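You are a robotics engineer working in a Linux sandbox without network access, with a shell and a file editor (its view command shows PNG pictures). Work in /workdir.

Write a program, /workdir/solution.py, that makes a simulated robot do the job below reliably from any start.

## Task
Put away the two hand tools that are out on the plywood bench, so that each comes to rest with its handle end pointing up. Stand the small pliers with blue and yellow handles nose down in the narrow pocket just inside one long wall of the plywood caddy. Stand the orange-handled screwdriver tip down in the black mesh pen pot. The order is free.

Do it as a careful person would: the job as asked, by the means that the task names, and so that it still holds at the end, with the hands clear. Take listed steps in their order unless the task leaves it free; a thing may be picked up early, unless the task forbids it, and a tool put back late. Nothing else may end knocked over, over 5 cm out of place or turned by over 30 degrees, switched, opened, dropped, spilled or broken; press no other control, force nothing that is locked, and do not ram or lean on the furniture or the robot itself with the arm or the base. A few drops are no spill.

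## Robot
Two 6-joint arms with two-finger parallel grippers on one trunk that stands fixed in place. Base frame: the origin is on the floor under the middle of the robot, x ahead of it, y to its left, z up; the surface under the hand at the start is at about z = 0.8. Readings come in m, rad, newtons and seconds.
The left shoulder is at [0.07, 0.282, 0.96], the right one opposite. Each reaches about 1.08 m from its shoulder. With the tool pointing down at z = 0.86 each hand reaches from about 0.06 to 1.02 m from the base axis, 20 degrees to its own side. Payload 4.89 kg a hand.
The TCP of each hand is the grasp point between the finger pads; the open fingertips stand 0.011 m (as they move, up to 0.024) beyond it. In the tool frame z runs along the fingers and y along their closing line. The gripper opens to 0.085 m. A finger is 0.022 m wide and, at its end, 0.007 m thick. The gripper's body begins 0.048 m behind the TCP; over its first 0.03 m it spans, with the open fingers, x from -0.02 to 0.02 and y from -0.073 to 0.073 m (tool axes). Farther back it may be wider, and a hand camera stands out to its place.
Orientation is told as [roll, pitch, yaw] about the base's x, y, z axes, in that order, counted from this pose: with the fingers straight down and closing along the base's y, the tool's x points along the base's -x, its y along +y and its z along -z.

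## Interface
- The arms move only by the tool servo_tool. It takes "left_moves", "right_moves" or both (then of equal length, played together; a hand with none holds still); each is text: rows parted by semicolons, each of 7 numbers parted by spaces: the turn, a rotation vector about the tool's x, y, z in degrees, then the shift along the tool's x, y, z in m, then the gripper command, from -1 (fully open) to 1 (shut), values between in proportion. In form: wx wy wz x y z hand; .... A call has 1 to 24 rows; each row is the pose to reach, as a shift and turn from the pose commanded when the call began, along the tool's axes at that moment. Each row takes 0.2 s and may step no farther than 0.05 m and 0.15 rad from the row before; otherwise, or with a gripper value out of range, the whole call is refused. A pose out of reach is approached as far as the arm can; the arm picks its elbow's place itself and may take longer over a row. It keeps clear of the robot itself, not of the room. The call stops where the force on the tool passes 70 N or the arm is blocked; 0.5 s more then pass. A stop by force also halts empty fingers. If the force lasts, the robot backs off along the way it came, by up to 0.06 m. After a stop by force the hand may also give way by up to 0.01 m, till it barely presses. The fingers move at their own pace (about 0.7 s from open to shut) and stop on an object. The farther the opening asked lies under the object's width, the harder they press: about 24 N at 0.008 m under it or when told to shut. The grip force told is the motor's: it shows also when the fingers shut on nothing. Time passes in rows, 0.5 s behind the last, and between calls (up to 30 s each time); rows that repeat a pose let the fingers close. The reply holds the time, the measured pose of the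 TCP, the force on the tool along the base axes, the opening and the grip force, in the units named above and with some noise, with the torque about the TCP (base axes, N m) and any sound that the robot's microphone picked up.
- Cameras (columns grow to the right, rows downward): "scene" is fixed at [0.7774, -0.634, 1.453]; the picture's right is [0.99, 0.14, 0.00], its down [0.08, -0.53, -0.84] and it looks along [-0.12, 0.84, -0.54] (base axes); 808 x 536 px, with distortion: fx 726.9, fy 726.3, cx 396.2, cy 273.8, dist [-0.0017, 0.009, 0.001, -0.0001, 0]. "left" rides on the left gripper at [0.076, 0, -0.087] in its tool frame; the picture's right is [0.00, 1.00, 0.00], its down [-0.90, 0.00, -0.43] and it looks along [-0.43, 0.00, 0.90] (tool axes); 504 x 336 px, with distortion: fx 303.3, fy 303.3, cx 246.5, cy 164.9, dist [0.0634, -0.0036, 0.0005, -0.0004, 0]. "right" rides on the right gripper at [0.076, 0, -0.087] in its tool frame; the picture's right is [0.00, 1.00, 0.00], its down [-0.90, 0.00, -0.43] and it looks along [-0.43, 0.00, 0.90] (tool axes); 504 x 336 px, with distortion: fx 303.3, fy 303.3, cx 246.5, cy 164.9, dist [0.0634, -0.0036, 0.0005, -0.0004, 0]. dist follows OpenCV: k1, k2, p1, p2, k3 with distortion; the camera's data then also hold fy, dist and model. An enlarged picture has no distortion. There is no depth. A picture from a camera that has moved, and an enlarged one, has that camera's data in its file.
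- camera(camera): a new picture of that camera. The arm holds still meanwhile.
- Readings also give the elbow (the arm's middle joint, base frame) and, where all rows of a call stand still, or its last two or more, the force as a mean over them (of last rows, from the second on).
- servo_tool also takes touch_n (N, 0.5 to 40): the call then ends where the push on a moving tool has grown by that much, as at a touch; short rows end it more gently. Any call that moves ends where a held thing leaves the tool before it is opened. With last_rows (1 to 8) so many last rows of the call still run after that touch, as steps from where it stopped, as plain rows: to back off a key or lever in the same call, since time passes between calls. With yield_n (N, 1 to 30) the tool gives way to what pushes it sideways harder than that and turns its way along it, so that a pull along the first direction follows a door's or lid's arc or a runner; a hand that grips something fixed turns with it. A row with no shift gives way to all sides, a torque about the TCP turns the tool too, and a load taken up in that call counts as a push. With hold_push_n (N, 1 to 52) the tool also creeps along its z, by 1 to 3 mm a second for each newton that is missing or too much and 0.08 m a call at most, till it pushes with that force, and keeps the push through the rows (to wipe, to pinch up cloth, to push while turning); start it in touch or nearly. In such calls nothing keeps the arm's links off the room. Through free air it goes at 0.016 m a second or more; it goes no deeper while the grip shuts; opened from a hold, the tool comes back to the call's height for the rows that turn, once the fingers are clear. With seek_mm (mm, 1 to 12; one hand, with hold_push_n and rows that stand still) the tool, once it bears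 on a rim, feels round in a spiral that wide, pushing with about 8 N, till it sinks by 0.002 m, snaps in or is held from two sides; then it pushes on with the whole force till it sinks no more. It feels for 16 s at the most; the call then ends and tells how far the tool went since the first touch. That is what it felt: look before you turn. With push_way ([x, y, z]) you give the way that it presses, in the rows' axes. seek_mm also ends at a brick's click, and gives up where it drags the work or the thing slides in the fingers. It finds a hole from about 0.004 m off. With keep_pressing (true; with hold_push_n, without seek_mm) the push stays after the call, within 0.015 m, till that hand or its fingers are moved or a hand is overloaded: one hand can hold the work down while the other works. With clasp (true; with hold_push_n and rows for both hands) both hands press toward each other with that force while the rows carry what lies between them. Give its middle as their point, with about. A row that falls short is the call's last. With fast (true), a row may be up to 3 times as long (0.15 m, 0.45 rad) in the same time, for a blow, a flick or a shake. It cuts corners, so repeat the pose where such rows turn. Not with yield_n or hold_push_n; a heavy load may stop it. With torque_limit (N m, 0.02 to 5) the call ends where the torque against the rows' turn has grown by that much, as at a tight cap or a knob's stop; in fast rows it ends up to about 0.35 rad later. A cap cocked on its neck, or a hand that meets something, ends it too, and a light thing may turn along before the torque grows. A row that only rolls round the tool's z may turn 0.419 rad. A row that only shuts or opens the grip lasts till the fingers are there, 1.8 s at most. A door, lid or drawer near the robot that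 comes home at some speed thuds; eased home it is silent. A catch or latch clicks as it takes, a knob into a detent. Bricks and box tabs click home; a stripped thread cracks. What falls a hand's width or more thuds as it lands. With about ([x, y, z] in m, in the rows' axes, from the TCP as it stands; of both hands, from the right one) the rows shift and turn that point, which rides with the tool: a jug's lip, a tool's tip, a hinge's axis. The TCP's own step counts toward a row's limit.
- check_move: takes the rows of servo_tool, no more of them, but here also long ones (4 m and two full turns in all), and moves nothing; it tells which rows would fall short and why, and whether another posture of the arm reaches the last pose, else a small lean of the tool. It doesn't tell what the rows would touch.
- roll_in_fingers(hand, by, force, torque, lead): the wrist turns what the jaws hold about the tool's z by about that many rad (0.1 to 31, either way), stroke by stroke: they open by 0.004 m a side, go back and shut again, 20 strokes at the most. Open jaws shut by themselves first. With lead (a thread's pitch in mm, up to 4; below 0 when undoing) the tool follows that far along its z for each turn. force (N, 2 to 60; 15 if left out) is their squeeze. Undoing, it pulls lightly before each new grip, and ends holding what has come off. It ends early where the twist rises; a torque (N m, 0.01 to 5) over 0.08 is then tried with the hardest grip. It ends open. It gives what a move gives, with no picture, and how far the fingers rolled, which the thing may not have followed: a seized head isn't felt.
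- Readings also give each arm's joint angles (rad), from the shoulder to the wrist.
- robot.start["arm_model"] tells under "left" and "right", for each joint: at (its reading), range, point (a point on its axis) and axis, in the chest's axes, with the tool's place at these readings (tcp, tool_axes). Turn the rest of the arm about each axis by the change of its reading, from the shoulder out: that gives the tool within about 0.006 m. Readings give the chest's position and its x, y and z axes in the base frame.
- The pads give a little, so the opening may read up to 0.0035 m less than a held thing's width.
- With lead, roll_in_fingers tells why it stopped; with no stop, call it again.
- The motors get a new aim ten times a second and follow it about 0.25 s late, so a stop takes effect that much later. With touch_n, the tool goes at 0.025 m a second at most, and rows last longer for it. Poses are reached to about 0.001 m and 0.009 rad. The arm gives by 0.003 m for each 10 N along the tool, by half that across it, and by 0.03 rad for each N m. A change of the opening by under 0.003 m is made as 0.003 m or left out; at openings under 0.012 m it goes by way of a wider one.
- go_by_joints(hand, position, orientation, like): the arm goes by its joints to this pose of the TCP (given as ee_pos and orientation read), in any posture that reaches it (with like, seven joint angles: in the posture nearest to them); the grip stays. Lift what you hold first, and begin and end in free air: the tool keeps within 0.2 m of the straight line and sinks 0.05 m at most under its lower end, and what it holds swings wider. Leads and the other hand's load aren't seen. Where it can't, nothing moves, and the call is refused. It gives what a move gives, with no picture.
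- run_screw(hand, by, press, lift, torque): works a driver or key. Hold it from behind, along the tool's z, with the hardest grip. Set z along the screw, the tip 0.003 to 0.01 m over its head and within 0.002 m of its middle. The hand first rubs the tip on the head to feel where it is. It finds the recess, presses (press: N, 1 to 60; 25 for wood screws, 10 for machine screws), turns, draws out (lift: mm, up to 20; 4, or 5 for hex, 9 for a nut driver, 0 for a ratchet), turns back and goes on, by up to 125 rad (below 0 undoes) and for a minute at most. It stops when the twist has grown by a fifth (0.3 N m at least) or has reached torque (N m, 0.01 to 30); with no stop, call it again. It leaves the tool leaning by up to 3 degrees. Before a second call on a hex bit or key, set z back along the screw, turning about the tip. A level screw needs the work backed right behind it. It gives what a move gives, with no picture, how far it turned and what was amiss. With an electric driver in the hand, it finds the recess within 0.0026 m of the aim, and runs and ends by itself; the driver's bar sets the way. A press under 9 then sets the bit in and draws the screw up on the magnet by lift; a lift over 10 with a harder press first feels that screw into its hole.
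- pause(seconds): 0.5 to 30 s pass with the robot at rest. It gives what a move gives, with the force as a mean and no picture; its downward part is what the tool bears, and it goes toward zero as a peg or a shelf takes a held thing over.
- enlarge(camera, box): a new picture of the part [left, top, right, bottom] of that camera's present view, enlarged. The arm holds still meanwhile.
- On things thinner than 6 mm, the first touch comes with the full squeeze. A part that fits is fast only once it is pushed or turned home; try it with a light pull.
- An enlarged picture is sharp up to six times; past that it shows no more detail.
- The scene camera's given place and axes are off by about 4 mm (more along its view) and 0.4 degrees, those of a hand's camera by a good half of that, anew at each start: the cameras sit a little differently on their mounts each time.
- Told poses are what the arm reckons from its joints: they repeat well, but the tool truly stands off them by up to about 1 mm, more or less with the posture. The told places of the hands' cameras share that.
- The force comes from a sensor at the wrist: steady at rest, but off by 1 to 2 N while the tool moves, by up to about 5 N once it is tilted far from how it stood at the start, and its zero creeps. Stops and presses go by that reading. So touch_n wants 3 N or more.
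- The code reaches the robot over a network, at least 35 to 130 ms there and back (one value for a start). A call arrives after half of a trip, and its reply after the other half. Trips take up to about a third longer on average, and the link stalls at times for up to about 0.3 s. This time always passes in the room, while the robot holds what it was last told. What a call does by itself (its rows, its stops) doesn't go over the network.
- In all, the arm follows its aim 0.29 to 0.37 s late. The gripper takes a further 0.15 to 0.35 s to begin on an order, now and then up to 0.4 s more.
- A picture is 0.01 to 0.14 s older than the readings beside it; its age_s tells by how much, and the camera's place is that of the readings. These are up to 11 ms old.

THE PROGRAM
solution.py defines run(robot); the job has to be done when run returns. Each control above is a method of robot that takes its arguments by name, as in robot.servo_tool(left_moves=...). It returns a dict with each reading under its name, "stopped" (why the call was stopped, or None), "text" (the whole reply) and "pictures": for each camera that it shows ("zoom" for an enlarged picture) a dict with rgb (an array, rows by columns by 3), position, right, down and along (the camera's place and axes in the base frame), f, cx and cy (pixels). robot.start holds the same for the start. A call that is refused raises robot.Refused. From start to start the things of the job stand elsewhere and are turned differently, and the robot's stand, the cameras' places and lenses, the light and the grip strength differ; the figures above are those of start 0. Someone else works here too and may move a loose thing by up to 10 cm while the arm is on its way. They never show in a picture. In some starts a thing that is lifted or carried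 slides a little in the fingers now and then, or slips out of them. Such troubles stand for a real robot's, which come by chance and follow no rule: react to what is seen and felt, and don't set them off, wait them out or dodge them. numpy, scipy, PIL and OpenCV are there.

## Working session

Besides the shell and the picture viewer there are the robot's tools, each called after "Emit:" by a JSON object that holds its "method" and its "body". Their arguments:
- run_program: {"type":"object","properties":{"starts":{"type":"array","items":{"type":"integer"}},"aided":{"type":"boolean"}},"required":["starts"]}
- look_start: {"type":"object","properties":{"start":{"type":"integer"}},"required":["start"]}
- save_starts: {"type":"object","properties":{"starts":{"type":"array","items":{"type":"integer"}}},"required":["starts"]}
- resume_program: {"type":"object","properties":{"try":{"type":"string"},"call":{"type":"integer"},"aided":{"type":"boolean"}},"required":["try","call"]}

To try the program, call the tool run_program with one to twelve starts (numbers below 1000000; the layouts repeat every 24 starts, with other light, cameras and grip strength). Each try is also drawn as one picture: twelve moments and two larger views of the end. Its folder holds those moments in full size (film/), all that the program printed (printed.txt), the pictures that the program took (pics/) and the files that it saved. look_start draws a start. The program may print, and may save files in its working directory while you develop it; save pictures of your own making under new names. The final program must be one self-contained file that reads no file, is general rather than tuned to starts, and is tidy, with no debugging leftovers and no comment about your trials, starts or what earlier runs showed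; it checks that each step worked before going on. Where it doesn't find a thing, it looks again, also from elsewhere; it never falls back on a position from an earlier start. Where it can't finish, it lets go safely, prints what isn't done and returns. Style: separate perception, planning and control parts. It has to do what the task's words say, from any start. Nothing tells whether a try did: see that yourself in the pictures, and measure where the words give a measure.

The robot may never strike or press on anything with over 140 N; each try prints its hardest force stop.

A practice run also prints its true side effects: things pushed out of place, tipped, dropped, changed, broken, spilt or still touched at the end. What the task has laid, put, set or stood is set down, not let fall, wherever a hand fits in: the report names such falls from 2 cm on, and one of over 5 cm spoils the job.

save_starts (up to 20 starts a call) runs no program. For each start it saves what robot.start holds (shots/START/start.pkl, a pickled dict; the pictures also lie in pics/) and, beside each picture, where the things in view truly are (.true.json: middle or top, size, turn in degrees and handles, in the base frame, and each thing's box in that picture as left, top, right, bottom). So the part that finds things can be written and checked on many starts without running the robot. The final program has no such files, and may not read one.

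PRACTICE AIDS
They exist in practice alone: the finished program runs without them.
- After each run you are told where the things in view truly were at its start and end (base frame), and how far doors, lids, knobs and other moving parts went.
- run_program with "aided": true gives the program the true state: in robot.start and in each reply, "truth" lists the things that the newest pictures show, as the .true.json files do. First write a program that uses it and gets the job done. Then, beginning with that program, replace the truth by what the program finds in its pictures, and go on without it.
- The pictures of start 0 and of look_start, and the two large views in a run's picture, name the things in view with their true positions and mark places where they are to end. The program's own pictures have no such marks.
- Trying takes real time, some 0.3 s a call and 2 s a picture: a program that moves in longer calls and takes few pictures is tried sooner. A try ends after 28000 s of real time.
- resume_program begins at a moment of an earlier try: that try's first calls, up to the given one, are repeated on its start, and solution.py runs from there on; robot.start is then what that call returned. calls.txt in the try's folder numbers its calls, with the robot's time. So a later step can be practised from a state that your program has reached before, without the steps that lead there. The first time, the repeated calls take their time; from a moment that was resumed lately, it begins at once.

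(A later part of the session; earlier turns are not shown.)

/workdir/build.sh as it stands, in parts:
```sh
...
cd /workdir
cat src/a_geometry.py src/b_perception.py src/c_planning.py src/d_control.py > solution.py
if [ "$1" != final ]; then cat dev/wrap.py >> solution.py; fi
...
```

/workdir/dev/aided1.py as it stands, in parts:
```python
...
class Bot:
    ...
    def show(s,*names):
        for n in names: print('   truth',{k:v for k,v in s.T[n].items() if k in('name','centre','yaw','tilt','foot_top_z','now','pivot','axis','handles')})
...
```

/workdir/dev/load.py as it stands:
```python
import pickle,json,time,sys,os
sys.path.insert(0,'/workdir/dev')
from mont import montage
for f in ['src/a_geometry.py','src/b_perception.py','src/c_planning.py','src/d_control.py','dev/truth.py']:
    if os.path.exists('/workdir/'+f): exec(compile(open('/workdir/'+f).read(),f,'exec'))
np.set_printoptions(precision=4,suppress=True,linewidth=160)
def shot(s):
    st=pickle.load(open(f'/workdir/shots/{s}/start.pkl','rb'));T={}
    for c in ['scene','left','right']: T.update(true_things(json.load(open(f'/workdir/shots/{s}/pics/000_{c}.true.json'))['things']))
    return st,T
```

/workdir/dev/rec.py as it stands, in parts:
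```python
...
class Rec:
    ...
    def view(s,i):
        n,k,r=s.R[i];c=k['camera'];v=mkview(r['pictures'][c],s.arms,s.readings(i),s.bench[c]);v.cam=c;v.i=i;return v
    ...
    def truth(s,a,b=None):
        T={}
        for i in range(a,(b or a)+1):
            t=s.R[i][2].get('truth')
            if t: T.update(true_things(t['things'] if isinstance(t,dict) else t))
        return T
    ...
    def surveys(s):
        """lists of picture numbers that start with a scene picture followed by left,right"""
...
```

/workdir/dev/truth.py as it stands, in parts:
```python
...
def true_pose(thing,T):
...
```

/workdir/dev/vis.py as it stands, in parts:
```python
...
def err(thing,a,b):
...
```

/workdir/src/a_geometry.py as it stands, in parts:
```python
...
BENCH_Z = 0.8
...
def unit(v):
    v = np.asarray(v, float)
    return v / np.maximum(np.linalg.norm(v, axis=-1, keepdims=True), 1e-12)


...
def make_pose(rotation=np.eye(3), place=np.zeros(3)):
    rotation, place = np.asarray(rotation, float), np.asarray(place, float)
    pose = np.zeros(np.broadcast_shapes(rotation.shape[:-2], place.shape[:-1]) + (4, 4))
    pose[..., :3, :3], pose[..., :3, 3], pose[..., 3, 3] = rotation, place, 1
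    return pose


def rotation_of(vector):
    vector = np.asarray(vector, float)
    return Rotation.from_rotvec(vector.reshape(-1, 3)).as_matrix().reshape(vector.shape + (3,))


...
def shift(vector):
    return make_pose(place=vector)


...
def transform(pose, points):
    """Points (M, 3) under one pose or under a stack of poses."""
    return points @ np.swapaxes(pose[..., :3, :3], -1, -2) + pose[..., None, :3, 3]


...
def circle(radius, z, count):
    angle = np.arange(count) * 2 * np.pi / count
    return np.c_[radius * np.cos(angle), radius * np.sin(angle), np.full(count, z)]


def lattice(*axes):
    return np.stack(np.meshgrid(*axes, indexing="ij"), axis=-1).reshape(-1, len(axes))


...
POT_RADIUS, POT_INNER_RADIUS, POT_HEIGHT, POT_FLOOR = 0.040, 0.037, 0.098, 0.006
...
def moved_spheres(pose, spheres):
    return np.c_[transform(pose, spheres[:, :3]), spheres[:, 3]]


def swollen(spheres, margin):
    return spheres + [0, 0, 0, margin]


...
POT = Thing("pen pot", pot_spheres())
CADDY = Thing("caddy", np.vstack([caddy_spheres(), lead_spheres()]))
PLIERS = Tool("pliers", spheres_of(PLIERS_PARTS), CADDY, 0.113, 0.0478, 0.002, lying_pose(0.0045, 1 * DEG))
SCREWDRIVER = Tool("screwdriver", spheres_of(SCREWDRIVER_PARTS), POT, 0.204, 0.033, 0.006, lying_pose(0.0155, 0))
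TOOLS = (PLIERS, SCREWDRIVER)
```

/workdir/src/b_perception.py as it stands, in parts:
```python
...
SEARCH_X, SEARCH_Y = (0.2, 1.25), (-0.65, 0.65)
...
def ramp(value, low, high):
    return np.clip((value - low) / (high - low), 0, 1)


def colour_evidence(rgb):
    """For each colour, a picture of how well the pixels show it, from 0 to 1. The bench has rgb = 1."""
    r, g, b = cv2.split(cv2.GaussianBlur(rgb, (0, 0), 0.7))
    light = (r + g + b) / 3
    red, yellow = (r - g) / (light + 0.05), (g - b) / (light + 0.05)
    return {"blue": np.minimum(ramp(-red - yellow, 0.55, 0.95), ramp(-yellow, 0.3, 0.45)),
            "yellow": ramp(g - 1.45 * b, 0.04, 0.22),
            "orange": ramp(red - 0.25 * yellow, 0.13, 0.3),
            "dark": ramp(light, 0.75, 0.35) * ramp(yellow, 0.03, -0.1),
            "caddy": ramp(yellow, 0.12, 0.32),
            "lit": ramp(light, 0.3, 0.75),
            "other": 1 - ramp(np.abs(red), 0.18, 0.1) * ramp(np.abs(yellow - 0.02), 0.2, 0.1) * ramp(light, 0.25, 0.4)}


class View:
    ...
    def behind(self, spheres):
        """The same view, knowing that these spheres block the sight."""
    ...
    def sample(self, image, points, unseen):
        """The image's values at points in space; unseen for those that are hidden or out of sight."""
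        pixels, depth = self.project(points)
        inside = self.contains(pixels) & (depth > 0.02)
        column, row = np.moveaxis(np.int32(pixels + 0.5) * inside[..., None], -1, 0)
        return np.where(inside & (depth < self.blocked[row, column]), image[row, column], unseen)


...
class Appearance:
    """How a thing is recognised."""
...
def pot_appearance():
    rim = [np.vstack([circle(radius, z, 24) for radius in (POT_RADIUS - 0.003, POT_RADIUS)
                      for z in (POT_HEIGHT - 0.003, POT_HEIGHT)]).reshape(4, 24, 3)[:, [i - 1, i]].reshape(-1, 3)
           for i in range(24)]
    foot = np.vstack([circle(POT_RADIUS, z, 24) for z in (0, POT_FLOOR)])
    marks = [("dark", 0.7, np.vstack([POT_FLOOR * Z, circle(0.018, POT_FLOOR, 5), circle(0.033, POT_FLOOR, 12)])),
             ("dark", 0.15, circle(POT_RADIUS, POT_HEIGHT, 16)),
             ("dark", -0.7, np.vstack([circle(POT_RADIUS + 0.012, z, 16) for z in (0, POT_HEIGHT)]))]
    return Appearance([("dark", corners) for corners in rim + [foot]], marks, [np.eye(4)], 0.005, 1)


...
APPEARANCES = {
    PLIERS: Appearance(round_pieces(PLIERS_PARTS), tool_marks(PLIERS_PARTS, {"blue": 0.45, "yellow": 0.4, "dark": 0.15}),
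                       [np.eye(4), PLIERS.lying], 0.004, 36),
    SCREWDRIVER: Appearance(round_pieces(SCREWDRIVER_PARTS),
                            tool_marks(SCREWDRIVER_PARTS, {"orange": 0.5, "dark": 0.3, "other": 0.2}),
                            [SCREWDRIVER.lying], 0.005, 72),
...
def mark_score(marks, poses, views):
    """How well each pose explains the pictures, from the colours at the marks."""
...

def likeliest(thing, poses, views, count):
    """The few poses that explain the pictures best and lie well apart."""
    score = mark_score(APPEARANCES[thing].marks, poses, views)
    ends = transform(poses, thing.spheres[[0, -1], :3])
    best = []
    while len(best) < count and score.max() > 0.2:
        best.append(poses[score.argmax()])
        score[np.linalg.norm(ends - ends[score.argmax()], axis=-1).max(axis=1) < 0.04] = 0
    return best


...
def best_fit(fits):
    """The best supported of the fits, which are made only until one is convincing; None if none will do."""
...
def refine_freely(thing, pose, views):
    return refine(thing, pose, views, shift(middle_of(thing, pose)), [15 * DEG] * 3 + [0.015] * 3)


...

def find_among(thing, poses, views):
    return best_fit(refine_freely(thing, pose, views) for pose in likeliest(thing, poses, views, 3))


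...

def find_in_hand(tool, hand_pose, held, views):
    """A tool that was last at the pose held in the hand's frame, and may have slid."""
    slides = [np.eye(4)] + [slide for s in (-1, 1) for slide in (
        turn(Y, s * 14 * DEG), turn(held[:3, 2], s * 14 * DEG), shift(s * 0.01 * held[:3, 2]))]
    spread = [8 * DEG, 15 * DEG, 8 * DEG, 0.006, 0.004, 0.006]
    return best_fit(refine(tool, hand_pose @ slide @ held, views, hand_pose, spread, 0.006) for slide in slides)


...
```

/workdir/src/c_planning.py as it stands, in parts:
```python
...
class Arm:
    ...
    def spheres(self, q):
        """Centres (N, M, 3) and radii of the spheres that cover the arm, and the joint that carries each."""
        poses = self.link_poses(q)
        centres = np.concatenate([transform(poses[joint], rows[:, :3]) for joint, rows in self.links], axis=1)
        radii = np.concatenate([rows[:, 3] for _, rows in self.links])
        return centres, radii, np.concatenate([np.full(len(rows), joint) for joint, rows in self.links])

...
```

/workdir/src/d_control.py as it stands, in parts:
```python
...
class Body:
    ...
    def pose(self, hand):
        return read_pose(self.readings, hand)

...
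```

View /workdir/dev/m1.png

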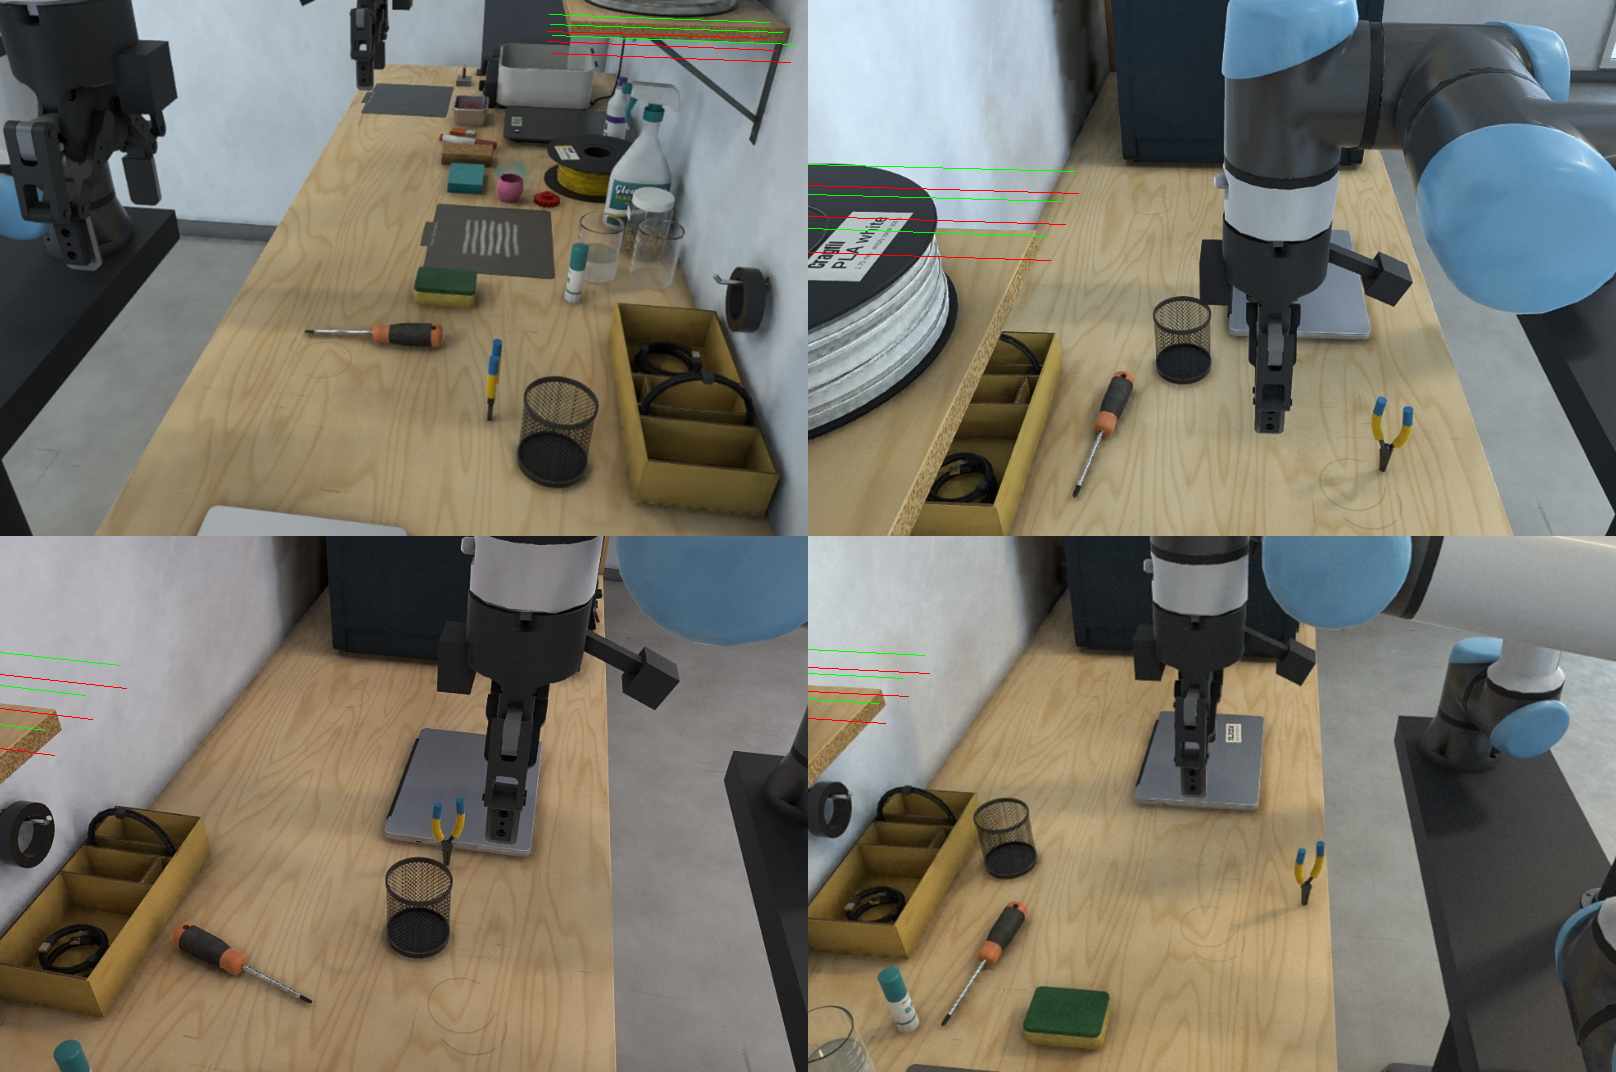

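```bash
cd /workdir; cp -r src src_v1; python - <<'EOF'
import re
p='src/b_perception.py';s=open(p).read()
s=s.replace('''            "caddy": ramp(yellow, 0.12, 0.32),
''','''            "shade": ramp(np.log(light + 0.03), 0.15, -1.4),
            "caddy": ramp(yellow, 0.12, 0.32),
''')
s=s.replace('''    return Appearance([("dark", corners) for corners in rim + [foot]], marks, [np.eye(4)], 0.005, 1)''',
'''    return Appearance([("shade", corners) for corners in rim + [foot]], marks, [np.eye(4)], 0.005, 1)''')
s=s.replace('''             ("dark", 0.15, circle(POT_RADIUS, POT_HEIGHT, 16)),''','''             ("shade", 0.3, circle(POT_RADIUS - 0.001, POT_HEIGHT - 0.001, 16)),''')
s=s.replace('''def likeliest(thing, poses, views, count):''','''def loose_poses(tool, views):
    """Poses in any attitude, round the points in space where the pictures agree on the tool's first colour."""
    marks, random = APPEARANCES[tool].marks, np.random.default_rng(0)
    colour, _, (anchor, *_) = marks[0]
    grid = lattice(np.arange(*SEARCH_X, 0.008), np.arange(*SEARCH_Y, 0.008), BENCH_Z + np.arange(0.008, 0.2, 0.008))
    places = grid[np.argsort(-sum(view.sample(view.evidence[colour], grid, 0.1) for view in views))[:60]]
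    poses = make_pose(Rotation.random(12000, random).as_matrix(), random.choice(places, 12000))
    for spread in (1, 0.5):
        best = np.repeat(poses[np.argsort(-mark_score(marks, poses @ shift(-anchor), views))[:100]], 40, axis=0)
        poses = best @ make_pose(rotation_of(random.normal(0, spread * 0.15, (4000, 3))), random.normal(0, spread * 0.003, (4000, 3)))
    return poses @ shift(-anchor)


def likeliest(thing, poses, views, count):''')
a=s.index('def find_among');b=s.index('def find_in_hand')
s=s[:a]+'''def is_resting(thing, pose):
    return any(np.allclose(pose[2], rest[2] + [0, 0, 0, BENCH_Z], atol=0.001) for rest in APPEARANCES[thing].rests)


def find_tool(tool, views):
    """A tool anywhere: at rest on the bare bench, unless the pictures speak for another pose."""
    resting = find_on_bench(tool, views)
    loose = best_fit(refine_freely(tool, pose, views) for pose in likeliest(tool, loose_poses(tool, views), views, 3))
    return simpler(tool, resting, loose)


def simpler(tool, resting, loose):
    if resting and loose:
        heights = [np.sort(transform(fit.pose, tool.spheres[:, :3])[:, 2]) for fit in (resting, loose)]
        is_raised = np.abs(heights[1] - heights[0]).max() > 0.011
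        return loose if loose.support > resting.support + (-0.02 if is_raised else 0.12) else resting
    return resting or loose


def find_again(thing, pose, views):
    """A thing that should still be at about this pose."""
    return best_fit([(refine_resting if is_resting(thing, pose) else refine_freely)(thing, pose, views)])


def find_all(views):
    """The poses of the things that the views show. What is found first may hide the rest."""
    poses = {}
    for thing in (CADDY, SCREWDRIVER, PLIERS, POT):
        fit = find_tool(thing, views) if thing in TOOLS else find_on_bench(thing, views)
        if fit:
            poses[thing] = fit.pose
            views = [view.behind(swollen(moved_spheres(fit.pose, thing.spheres), 0.003)) for view in views]
    return poses


'''+s[b:]
open(p,'w').write(s)
EOF
cat > dev/t4.py <<'EOF'
exec(open('/workdir/dev/rec.py').read())
import glob
def true_any(thing,T):
    """(a point on the tool, axis)"""
    if thing is PLIERS:
        c=np.array(T['small pliers']['centre']);return c,None
    t=T['cross screwdriver'];c=np.array(t['centre']);return c,unit(np.array(t['handles'][0])-c)
_simpler=simpler
def simpler(tool,resting,loose):
    r=_simpler(tool,resting,loose)
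    def d(f):
        if f is None: return 'None'
        c,ax=true_any(tool,T);m=transform(f.pose,np.array([[0,0,tool.length/2]]))[0]
        return f"{f.support:.2f} e={np.round((m-c)*1000).astype(int)} lean={np.degrees(np.arccos(f.pose[2,2])):.0f}"+('' if ax is None else f" a={np.degrees(np.arccos(np.clip(ax@f.pose[:3,2],-1,1))):.0f}")
    print(f"   {tool.name[:6]} {'R' if r is resting else 'L'} rest: {d(resting)} | loose: {d(loose)}")
    return r
_fob=find_on_bench
def find_on_bench(thing,views):
    f=_fob(thing,views)
    if thing not in TOOLS: print('  ',thing.name,f and (round(f.support,2),err(thing,f.pose,true_pose(thing,T))[[0,1,5]]),end='\n' if thing is POT else '')
    return f
for d in sys.argv[1:]:
    name,*ks=d.split(':');r=Rec(name);S=r.surveys()
    for k in map(int,ks):
        L=S[k][:5];V=[r.view(i) for i in L];T=r.truth(0,L[-1]);t=time.time();print(name,k,L[0]);find_all(V)
EOF
(python dev/t4.py 009_start24:0:1:-1 009_start25:1 009_start29:1 009_start35:1:-1 009_start39:1:-1 > /tmp/a.txt &  python dev/t4.py 009_start43:0:1:-1 009_start45:1:-1 009_start46:0:-1 009_start27:-1 009_start33:-1 > /tmp/b.txt; wait); cat /tmp/a.txt /tmp/b.txt
```

```text
009_start24 0 3
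   caddy (0.55, array([-0.6, -3.2, -0. ]))   screwd L rest: 0.77 e=[ 0 -1  0] lean=90 a=1 | loose: 0.87 e=[ 1  1 -8] lean=87 a=3
   pliers R rest: 0.73 e=[0 6 0] lean=0 | loose: 0.71 e=[ 2  8 -6] lean=2
   pen pot (0.63, array([-1.1, -1.8, -0. ]))
009_start24 1 35
   caddy (0.5, array([-0.8, -4.2,  0.1]))   screwd L rest: 0.74 e=[ 0 -3  0] lean=90 a=1 | loose: 0.88 e=[ 1  1 -8] lean=87 a=3
   pliers R rest: 0.76 e=[ 1 12 -5] lean=0 | loose: 0.77 e=[-1  8 -8] lean=9
   pen pot (0.64, array([-0.7, -2. , -0. ]))
009_start24 -1 65
   caddy (0.45, array([-1.2, -3.2,  0.1]))   screwd L rest: None | loose: 0.73 e=[ 4 -3 -7] lean=45 a=3
   pliers R rest: 0.76 e=[ 2 11 -5] lean=0 | loose: 0.75 e=[-5  6 -6] lean=11
   pen pot (0.62, array([-0.6, -2.7,  0. ]))
009_start25 1 26
   caddy (0.59, array([-3.4, -3.8, -0. ]))   screwd L rest: 0.82 e=[-5 -2  0] lean=90 a=2 | loose: 0.83 e=[-1 -1 -6] lean=87 a=3
   pliers R rest: 0.82 e=[-10 -10  -1] lean=89 | loose: 0.81 e=[-10 -10  -2] lean=89
   pen pot (0.77, array([-2.9, -1.9, -0. ]))
009_start29 1 27
   caddy (0.51, array([-1.3,  2.7,  0. ]))   screwd L rest: 0.72 e=[-2  1  0] lean=90 a=1 | loose: 0.81 e=[ 1 -1 -8] lean=87 a=3
   pliers R rest: 0.81 e=[-4  8 -1] lean=89 | loose: 0.80 e=[-3  7 -3] lean=90
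   pen pot (0.54, array([-1.2, -0.1,  0. ]))
009_start35 1 31
   caddy (0.54, array([ 2.1, -1.4, -0.1]))   screwd L rest: 0.76 e=[ 2 -1  0] lean=90 a=0 | loose: 0.83 e=[ 4  0 -5] lean=87 a=3
   pliers R rest: 0.75 e=[ 4 13 -4] lean=0 | loose: 0.79 e=[-1  7 -3] lean=8
   pen pot (0.76, array([2. , 0.4, 0. ]))
009_start35 -1 112
   caddy (0.56, array([ 2.1, -2.1, -0.2]))   screwd L rest: None | loose: 0.67 e=[1 1 0] lean=16 a=2
   pliers R rest: 0.77 e=[ 4 14 -4] lean=0 | loose: 0.83 e=[ 0  8 -2] lean=6
   pen pot (0.74, array([ 2.2, -0.2,  0. ]))
009_start39 1 28
   caddy (0.62, array([ 1.4, -4. ,  0.2]))   screwd R rest: 0.79 e=[ 0 -4  0] lean=90 a=1 | loose: 0.86 e=[ 3 -5 -4] lean=87 a=3
   pliers R rest: 0.70 e=[ -3 -10  -1] lean=89 | loose: 0.68 e=[ -4 -10   0] lean=87
   pen pot (0.58, array([ 1. , -4.4,  0. ]))
009_start39 -1 138
   caddy (0.62, array([ 1.2, -4.5,  0.2]))   screwd R rest: 0.80 e=[ 0 -4  0] lean=90 a=1 | loose: 0.87 e=[ 3 -5 -4] lean=87 a=3
   pliers L rest: 0.47 e=[ 8  2 -9] lean=89 | loose: 0.81 e=[ 7  4 -3] lean=82
   pen pot (0.59, array([ 0.8, -5.2,  0. ]))
009_start43 0 3
   caddy (0.61, array([-2. , -1.4, -0.4]))   screwd R rest: 0.81 e=[-1 -4  0] lean=90 a=2 | loose: 0.84 e=[-1 -3 -1] lean=88 a=2
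   pliers R rest: 0.70 e=[-6 -7  0] lean=0 | loose: 0.68 e=[-6 -7  0] lean=3
   pen pot (0.51, array([-0.8, -3.4, -0. ]))
009_start43 1 31
   caddy (0.55, array([-2.4, -1. , -0.3]))   screwd R rest: 0.83 e=[-2 -3  1] lean=90 a=2 | loose: 0.87 e=[-1 -3 -1] lean=88 a=2
   pliers R rest: 0.73 e=[-2 -6 -3] lean=0 | loose: 0.75 e=[ -8 -12   4] lean=8
   pen pot (0.53, array([-1.1, -3.3, -0. ]))
009_start43 -1 135
   caddy (0.54, array([-2.6, -1. , -0.1]))   screwd L rest: None | loose: 0.81 e=[ 0 -3 -1] lean=43 a=5
   pliers R rest: 0.71 e=[-2 -6 -3] lean=0 | loose: 0.76 e=[ -8 -12   4] lean=8
   pen pot (0.58, array([-1.6, -3. , -0. ]))
009_start45 1 33
   caddy (0.59, array([ 7.1, -1. , -0.3]))   screwd L rest: 0.77 e=[ 3 -4  0] lean=90 a=2 | loose: 0.82 e=[ 6  1 -7] lean=87 a=3
   pliers R rest: 0.70 e=[ 1 10 -1] lean=89 | loose: None
   pen pot (0.68, array([ 5.2, -0.7, -0. ]))
009_start45 -1 118
   caddy (0.54, array([ 6.9, -0.6, -0.4]))   screwd L rest: None | loose: 0.72 e=[ 9 -1 -3] lean=44 a=4
   pliers R rest: 0.76 e=[ 3 13 -1] lean=89 | loose: 0.57 e=[ 0  7 -6] lean=89
   pen pot (0.68, array([ 5.1, -0.8, -0. ]))
009_start46 0 3
   caddy (0.58, array([ 1.7, -1.1, -0.2]))   screwd R rest: 0.78 e=[ 0 -2  0] lean=90 a=2 | loose: 0.81 e=[ 3 -2 -6] lean=88 a=3
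   pliers R rest: 0.74 e=[11 -1  0] lean=0 | loose: 0.71 e=[13 -1 -4] lean=2
   pen pot (0.63, array([ 0.1, -0.7, -0. ]))
009_start46 -1 124
   caddy (0.47, array([ 1.6, -1.2, -0.1]))   screwd L rest: None | loose: 0.74 e=[ 6 -2 -5] lean=44 a=3
   pliers R rest: 0.75 e=[ 4 11 -5] lean=0 | loose: 0.74 e=[ 1  7 -5] lean=6
   pen pot (0.67, array([ 2.5, -2. ,  0. ]))
009_start27 -1 64
   caddy (0.53, array([-1.5, -2.6, -0.2]))   screwd L rest: None | loose: 0.74 e=[ 0 -2 -3] lean=44 a=3
   pliers R rest: 0.71 e=[  2 -10  -3] lean=0 | loose: 0.75 e=[ -1 -15   1] lean=7
   pen pot (0.74, array([-1.8, -4.1, -0. ]))
009_start33 -1 61
   caddy (0.61, array([-2.1, -0.1, -0. ]))   screwd L rest: None | loose: 0.79 e=[ 2  1 -6] lean=44 a=3
   pliers R rest: 0.78 e=[ 0 16 -5] lean=0 | loose: 0.85 e=[-2 10 -7] lean=9
   pen pot (0.71, array([1.1, 1.2, 0. ]))
```

```bash
cd /workdir && ls && wc -l src/* dev/* && cat build.sh && cat src/a_geometry.py
```

```text
__pycache__
build.sh
dev
pics
runs
shots
solution.py
src
src_v1
start0
    201 src/a_geometry.py
    381 src/b_perception.py
    394 src/c_planning.py
    322 src/d_control.py
    104 dev/aided1.py
     60 dev/base.py
     27 dev/ex1.py
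     43 dev/ex2.py
     10 dev/load.py
   9100 dev/m1.png
  18152 dev/m2.png
     15 dev/mont.py
     59 dev/rec.py
     14 dev/rect.py
     11 dev/snaps.py
      9 dev/t1.py
     20 dev/t2.py
     23 dev/t3.py
     25 dev/t4.py
     14 dev/t_caddy.py
     35 dev/t_close.py
     26 dev/t_clutter.py
     38 dev/t_col.py
     16 dev/t_dbg.py
     12 dev/t_ev.py
     14 dev/t_find.py
     24 dev/t_fitmodel.py
     39 dev/t_kin.py
     21 dev/t_plan.py
      9 dev/t_view.py
     25 dev/truth.py
     33 dev/vis.py
     65 dev/wrap.py
  29341 total
#!/bin/bash
cd /workdir
cat src/a_geometry.py src/b_perception.py src/c_planning.py src/d_control.py > solution.py
if [ "$1" != final ]; then cat dev/wrap.py >> solution.py; fi
python -m py_compile solution.py && echo built
"""Put the pliers into the caddy's narrow pocket and the screwdriver into the pen pot.

The file has four parts: shared geometry and the things' shapes, perception, planning and control.
Poses are 4 x 4 matrices in the base frame; lengths are in m and angles in rad.
"""
import contextlib
import copy
import itertools
from dataclasses import dataclass

import cv2
import numpy as np
from scipy import ndimage
from scipy.spatial import cKDTree
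from scipy.spatial.transform import Rotation

# ======================================================================================
# Geometry and shapes
# ======================================================================================

X, Y, Z = np.eye(3)
DEG = np.pi / 180
BENCH_Z = 0.8
HANDS = ("left", "right")
TOOL_DOWN = np.diag([-1.0, 1.0, -1.0])


def unit(v):
    v = np.asarray(v, float)
    return v / np.maximum(np.linalg.norm(v, axis=-1, keepdims=True), 1e-12)


def dot(a, b):
    return np.sum(a * b, axis=-1)


def make_pose(rotation=np.eye(3), place=np.zeros(3)):
    rotation, place = np.asarray(rotation, float), np.asarray(place, float)
    pose = np.zeros(np.broadcast_shapes(rotation.shape[:-2], place.shape[:-1]) + (4, 4))
    pose[..., :3, :3], pose[..., :3, 3], pose[..., 3, 3] = rotation, place, 1
    return pose


def rotation_of(vector):
    vector = np.asarray(vector, float)
    return Rotation.from_rotvec(vector.reshape(-1, 3)).as_matrix().reshape(vector.shape + (3,))


def rotation_vector(pose):
    return Rotation.from_matrix(pose[..., :3, :3]).as_rotvec()


def shift(vector):
    return make_pose(place=vector)


def turn(axis, angle):
    return make_pose(rotation_of(np.asarray(angle, float)[..., None] * axis))


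def inverse(pose):
    return np.linalg.inv(pose)


def transform(pose, points):
    """Points (M, 3) under one pose or under a stack of poses."""
    return points @ np.swapaxes(pose[..., :3, :3], -1, -2) + pose[..., None, :3, 3]


def gap_between(a, b):
    """Distance and angle between two poses."""
    step = inverse(a) @ b
    return np.linalg.norm(step[..., :3, 3], axis=-1), np.linalg.norm(rotation_vector(step), axis=-1)


def between(a, b, share):
    """The poses these shares of the way from a to b."""
    share = np.asarray(share, float)[..., None]
    turned = a[:3, :3] @ rotation_of(share * rotation_vector(inverse(a) @ b))
    return make_pose(turned, (1 - share) * a[:3, 3] + share * b[:3, 3])


def displacement(spheres, a, b):
    """How far any of the spheres moves from one pose to the other."""
    return np.linalg.norm(transform(a, spheres[:, :3]) - transform(b, spheres[:, :3]), axis=1).max()


def signed_angle(a, b, axis):
    return np.arctan2(dot(np.cross(a, b), axis), dot(a, b) - dot(a, axis) * dot(b, axis))


def along(points, spacing):
    """Rows spread along a polyline whose first three columns are places."""
    points = np.asarray(points, float)
    length = np.r_[0, np.cumsum(np.linalg.norm(np.diff(points[:, :3], axis=0), axis=1))]
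    stops = np.linspace(0, length[-1], max(2, int(np.ceil(length[-1] / spacing)) + 1))
    return np.stack([np.interp(stops, length, column) for column in points.T], axis=1)


def circle(radius, z, count):
    angle = np.arange(count) * 2 * np.pi / count
    return np.c_[radius * np.cos(angle), radius * np.sin(angle), np.full(count, z)]


def lattice(*axes):
    return np.stack(np.meshgrid(*axes, indexing="ij"), axis=-1).reshape(-1, len(axes))


# A tool's frame has its origin at the working end and z toward the handle end; the pliers open
# along y. Tools are made of round parts: (colour, rows of x, y, z, radius).
PLIERS_PARTS = [("dark", [(0, 0, 0.002, 0.0035), (0, 0, 0.036, 0.0055)])] + [
    part for s in (-1, 1) for part in (
        ("dark", [(0, s * 0.0042, 0.0425, 0.003), (0, s * 0.0092, 0.0515, 0.003)]),
        ("yellow", [(0, s * 0.0105, 0.0525, 0.006), (0, s * 0.0158, 0.0665, 0.006),
                    (0, s * 0.0178, 0.078, 0.006), (0, s * 0.0179, 0.0905, 0.006)]),
        ("blue", [(0, s * 0.0178, 0.0905, 0.0058), (0, s * 0.0155, 0.1125, 0.0057)]))]
SCREWDRIVER_PARTS = [
    ("dark", [(0, 0, 0.002, 0.0027), (0, 0, 0.014, 0.0027)]),
    ("other", [(0, 0, 0.014, 0.003), (0, 0, 0.104, 0.003)]),
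    ("orange", [(0, 0, 0.105, 0.0098), (0, 0, 0.111, 0.0118), (0, 0, 0.127, 0.011)]),
    ("dark", [(0, 0, 0.128, 0.011), (0, 0, 0.15, 0.0165), (0, 0, 0.186, 0.0165)]),
    ("orange", [(0, 0, 0.187, 0.0165), (0, 0, 0.199, 0.015), (0, 0, 0.203, 0.0097)])]

# The pot's origin is the middle of its foot.
POT_RADIUS, POT_INNER_RADIUS, POT_HEIGHT, POT_FLOOR = 0.040, 0.037, 0.098, 0.006

# The caddy's origin is on the bench under the middle of the narrow pocket, with x toward the far
# long wall. A coiled lead stands on edge in the slot beside the pocket.
CADDY_HEIGHT, CADDY_FLOOR, CADDY_PLY = 0.066, 0.004, 0.0036
CADDY_X, CADDY_Y = (-0.0116, 0.1254), (-0.118, 0.182)
POCKET_HALF = (0.008, 0.025)
CADDY_DIVIDERS_Y = (-0.0485, -0.0268, 0.0268)
LEAD_CENTRE, LEAD_RADIUS, LEAD_THICKNESS = (0.056, -0.038, 0.066), 0.0555, 0.012


HAND_CAMERA = make_pose(np.c_[Y, unit([-0.9026, 0, -0.4304]), unit([-0.4304, 0, 0.9026])], [0.076, 0, -0.087])


def spheres_of(parts, spacing=0.004):
    """Rows of x, y, z, radius that fill round parts."""
    return np.vstack([along(rows, spacing) for _, rows in parts])


def with_radius(points, radius):
    return np.c_[points, np.full(len(points), radius)]


def pot_spheres():
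    wall = [circle(POT_RADIUS - 0.002, z, 48) for z in np.linspace(0.002, POT_HEIGHT - 0.002, 20)]
    return with_radius(np.vstack(wall), 0.002)


def caddy_spheres():
    (front, back), (right, left) = CADDY_X, CADDY_Y
    outline = along([(front, right, 0), (front, left, 0), (back, left, 0), (back, right, 0), (front, right, 0)], 0.004)
    walls = [outline + z * Z for z in np.linspace(0, CADDY_HEIGHT, 12)]
    lid = lattice(np.arange(front, back, 0.005), np.arange(right, left, 0.005), [CADDY_HEIGHT])
    return with_radius(np.vstack(walls + [lid]), 0.0)


def lead_spheres():
    return with_radius(circle(LEAD_RADIUS, 0, 90)[:, [0, 2, 1]] + LEAD_CENTRE, LEAD_THICKNESS / 2)


def moved_spheres(pose, spheres):
    return np.c_[transform(pose, spheres[:, :3]), spheres[:, 3]]


def swollen(spheres, margin):
    return spheres + [0, 0, 0, margin]


def read_pose(readings, hand):
    rotation = Rotation.from_euler("xyz", readings[hand + "_orientation"]).as_matrix() @ TOOL_DOWN
    return make_pose(rotation, readings[hand + "_ee_pos"])


@dataclass(eq=False)
class Thing:
    name: str
    spheres: np.ndarray


@dataclass(eq=False)
class Tool(Thing):
    home: Thing
    length: float
    width: float        # across the place where it is gripped
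    play: float         # how far it may be out of line as it goes into its home
    lying: np.ndarray   # its pose flat on the bench: working end at the origin, x downward


def lying_pose(height, slope):
    return shift(height * Z) @ turn(Y, np.pi / 2 - slope)


POT = Thing("pen pot", pot_spheres())
CADDY = Thing("caddy", np.vstack([caddy_spheres(), lead_spheres()]))
PLIERS = Tool("pliers", spheres_of(PLIERS_PARTS), CADDY, 0.113, 0.0478, 0.002, lying_pose(0.0045, 1 * DEG))
SCREWDRIVER = Tool("screwdriver", spheres_of(SCREWDRIVER_PARTS), POT, 0.204, 0.033, 0.006, lying_pose(0.0155, 0))
TOOLS = (PLIERS, SCREWDRIVER)
```

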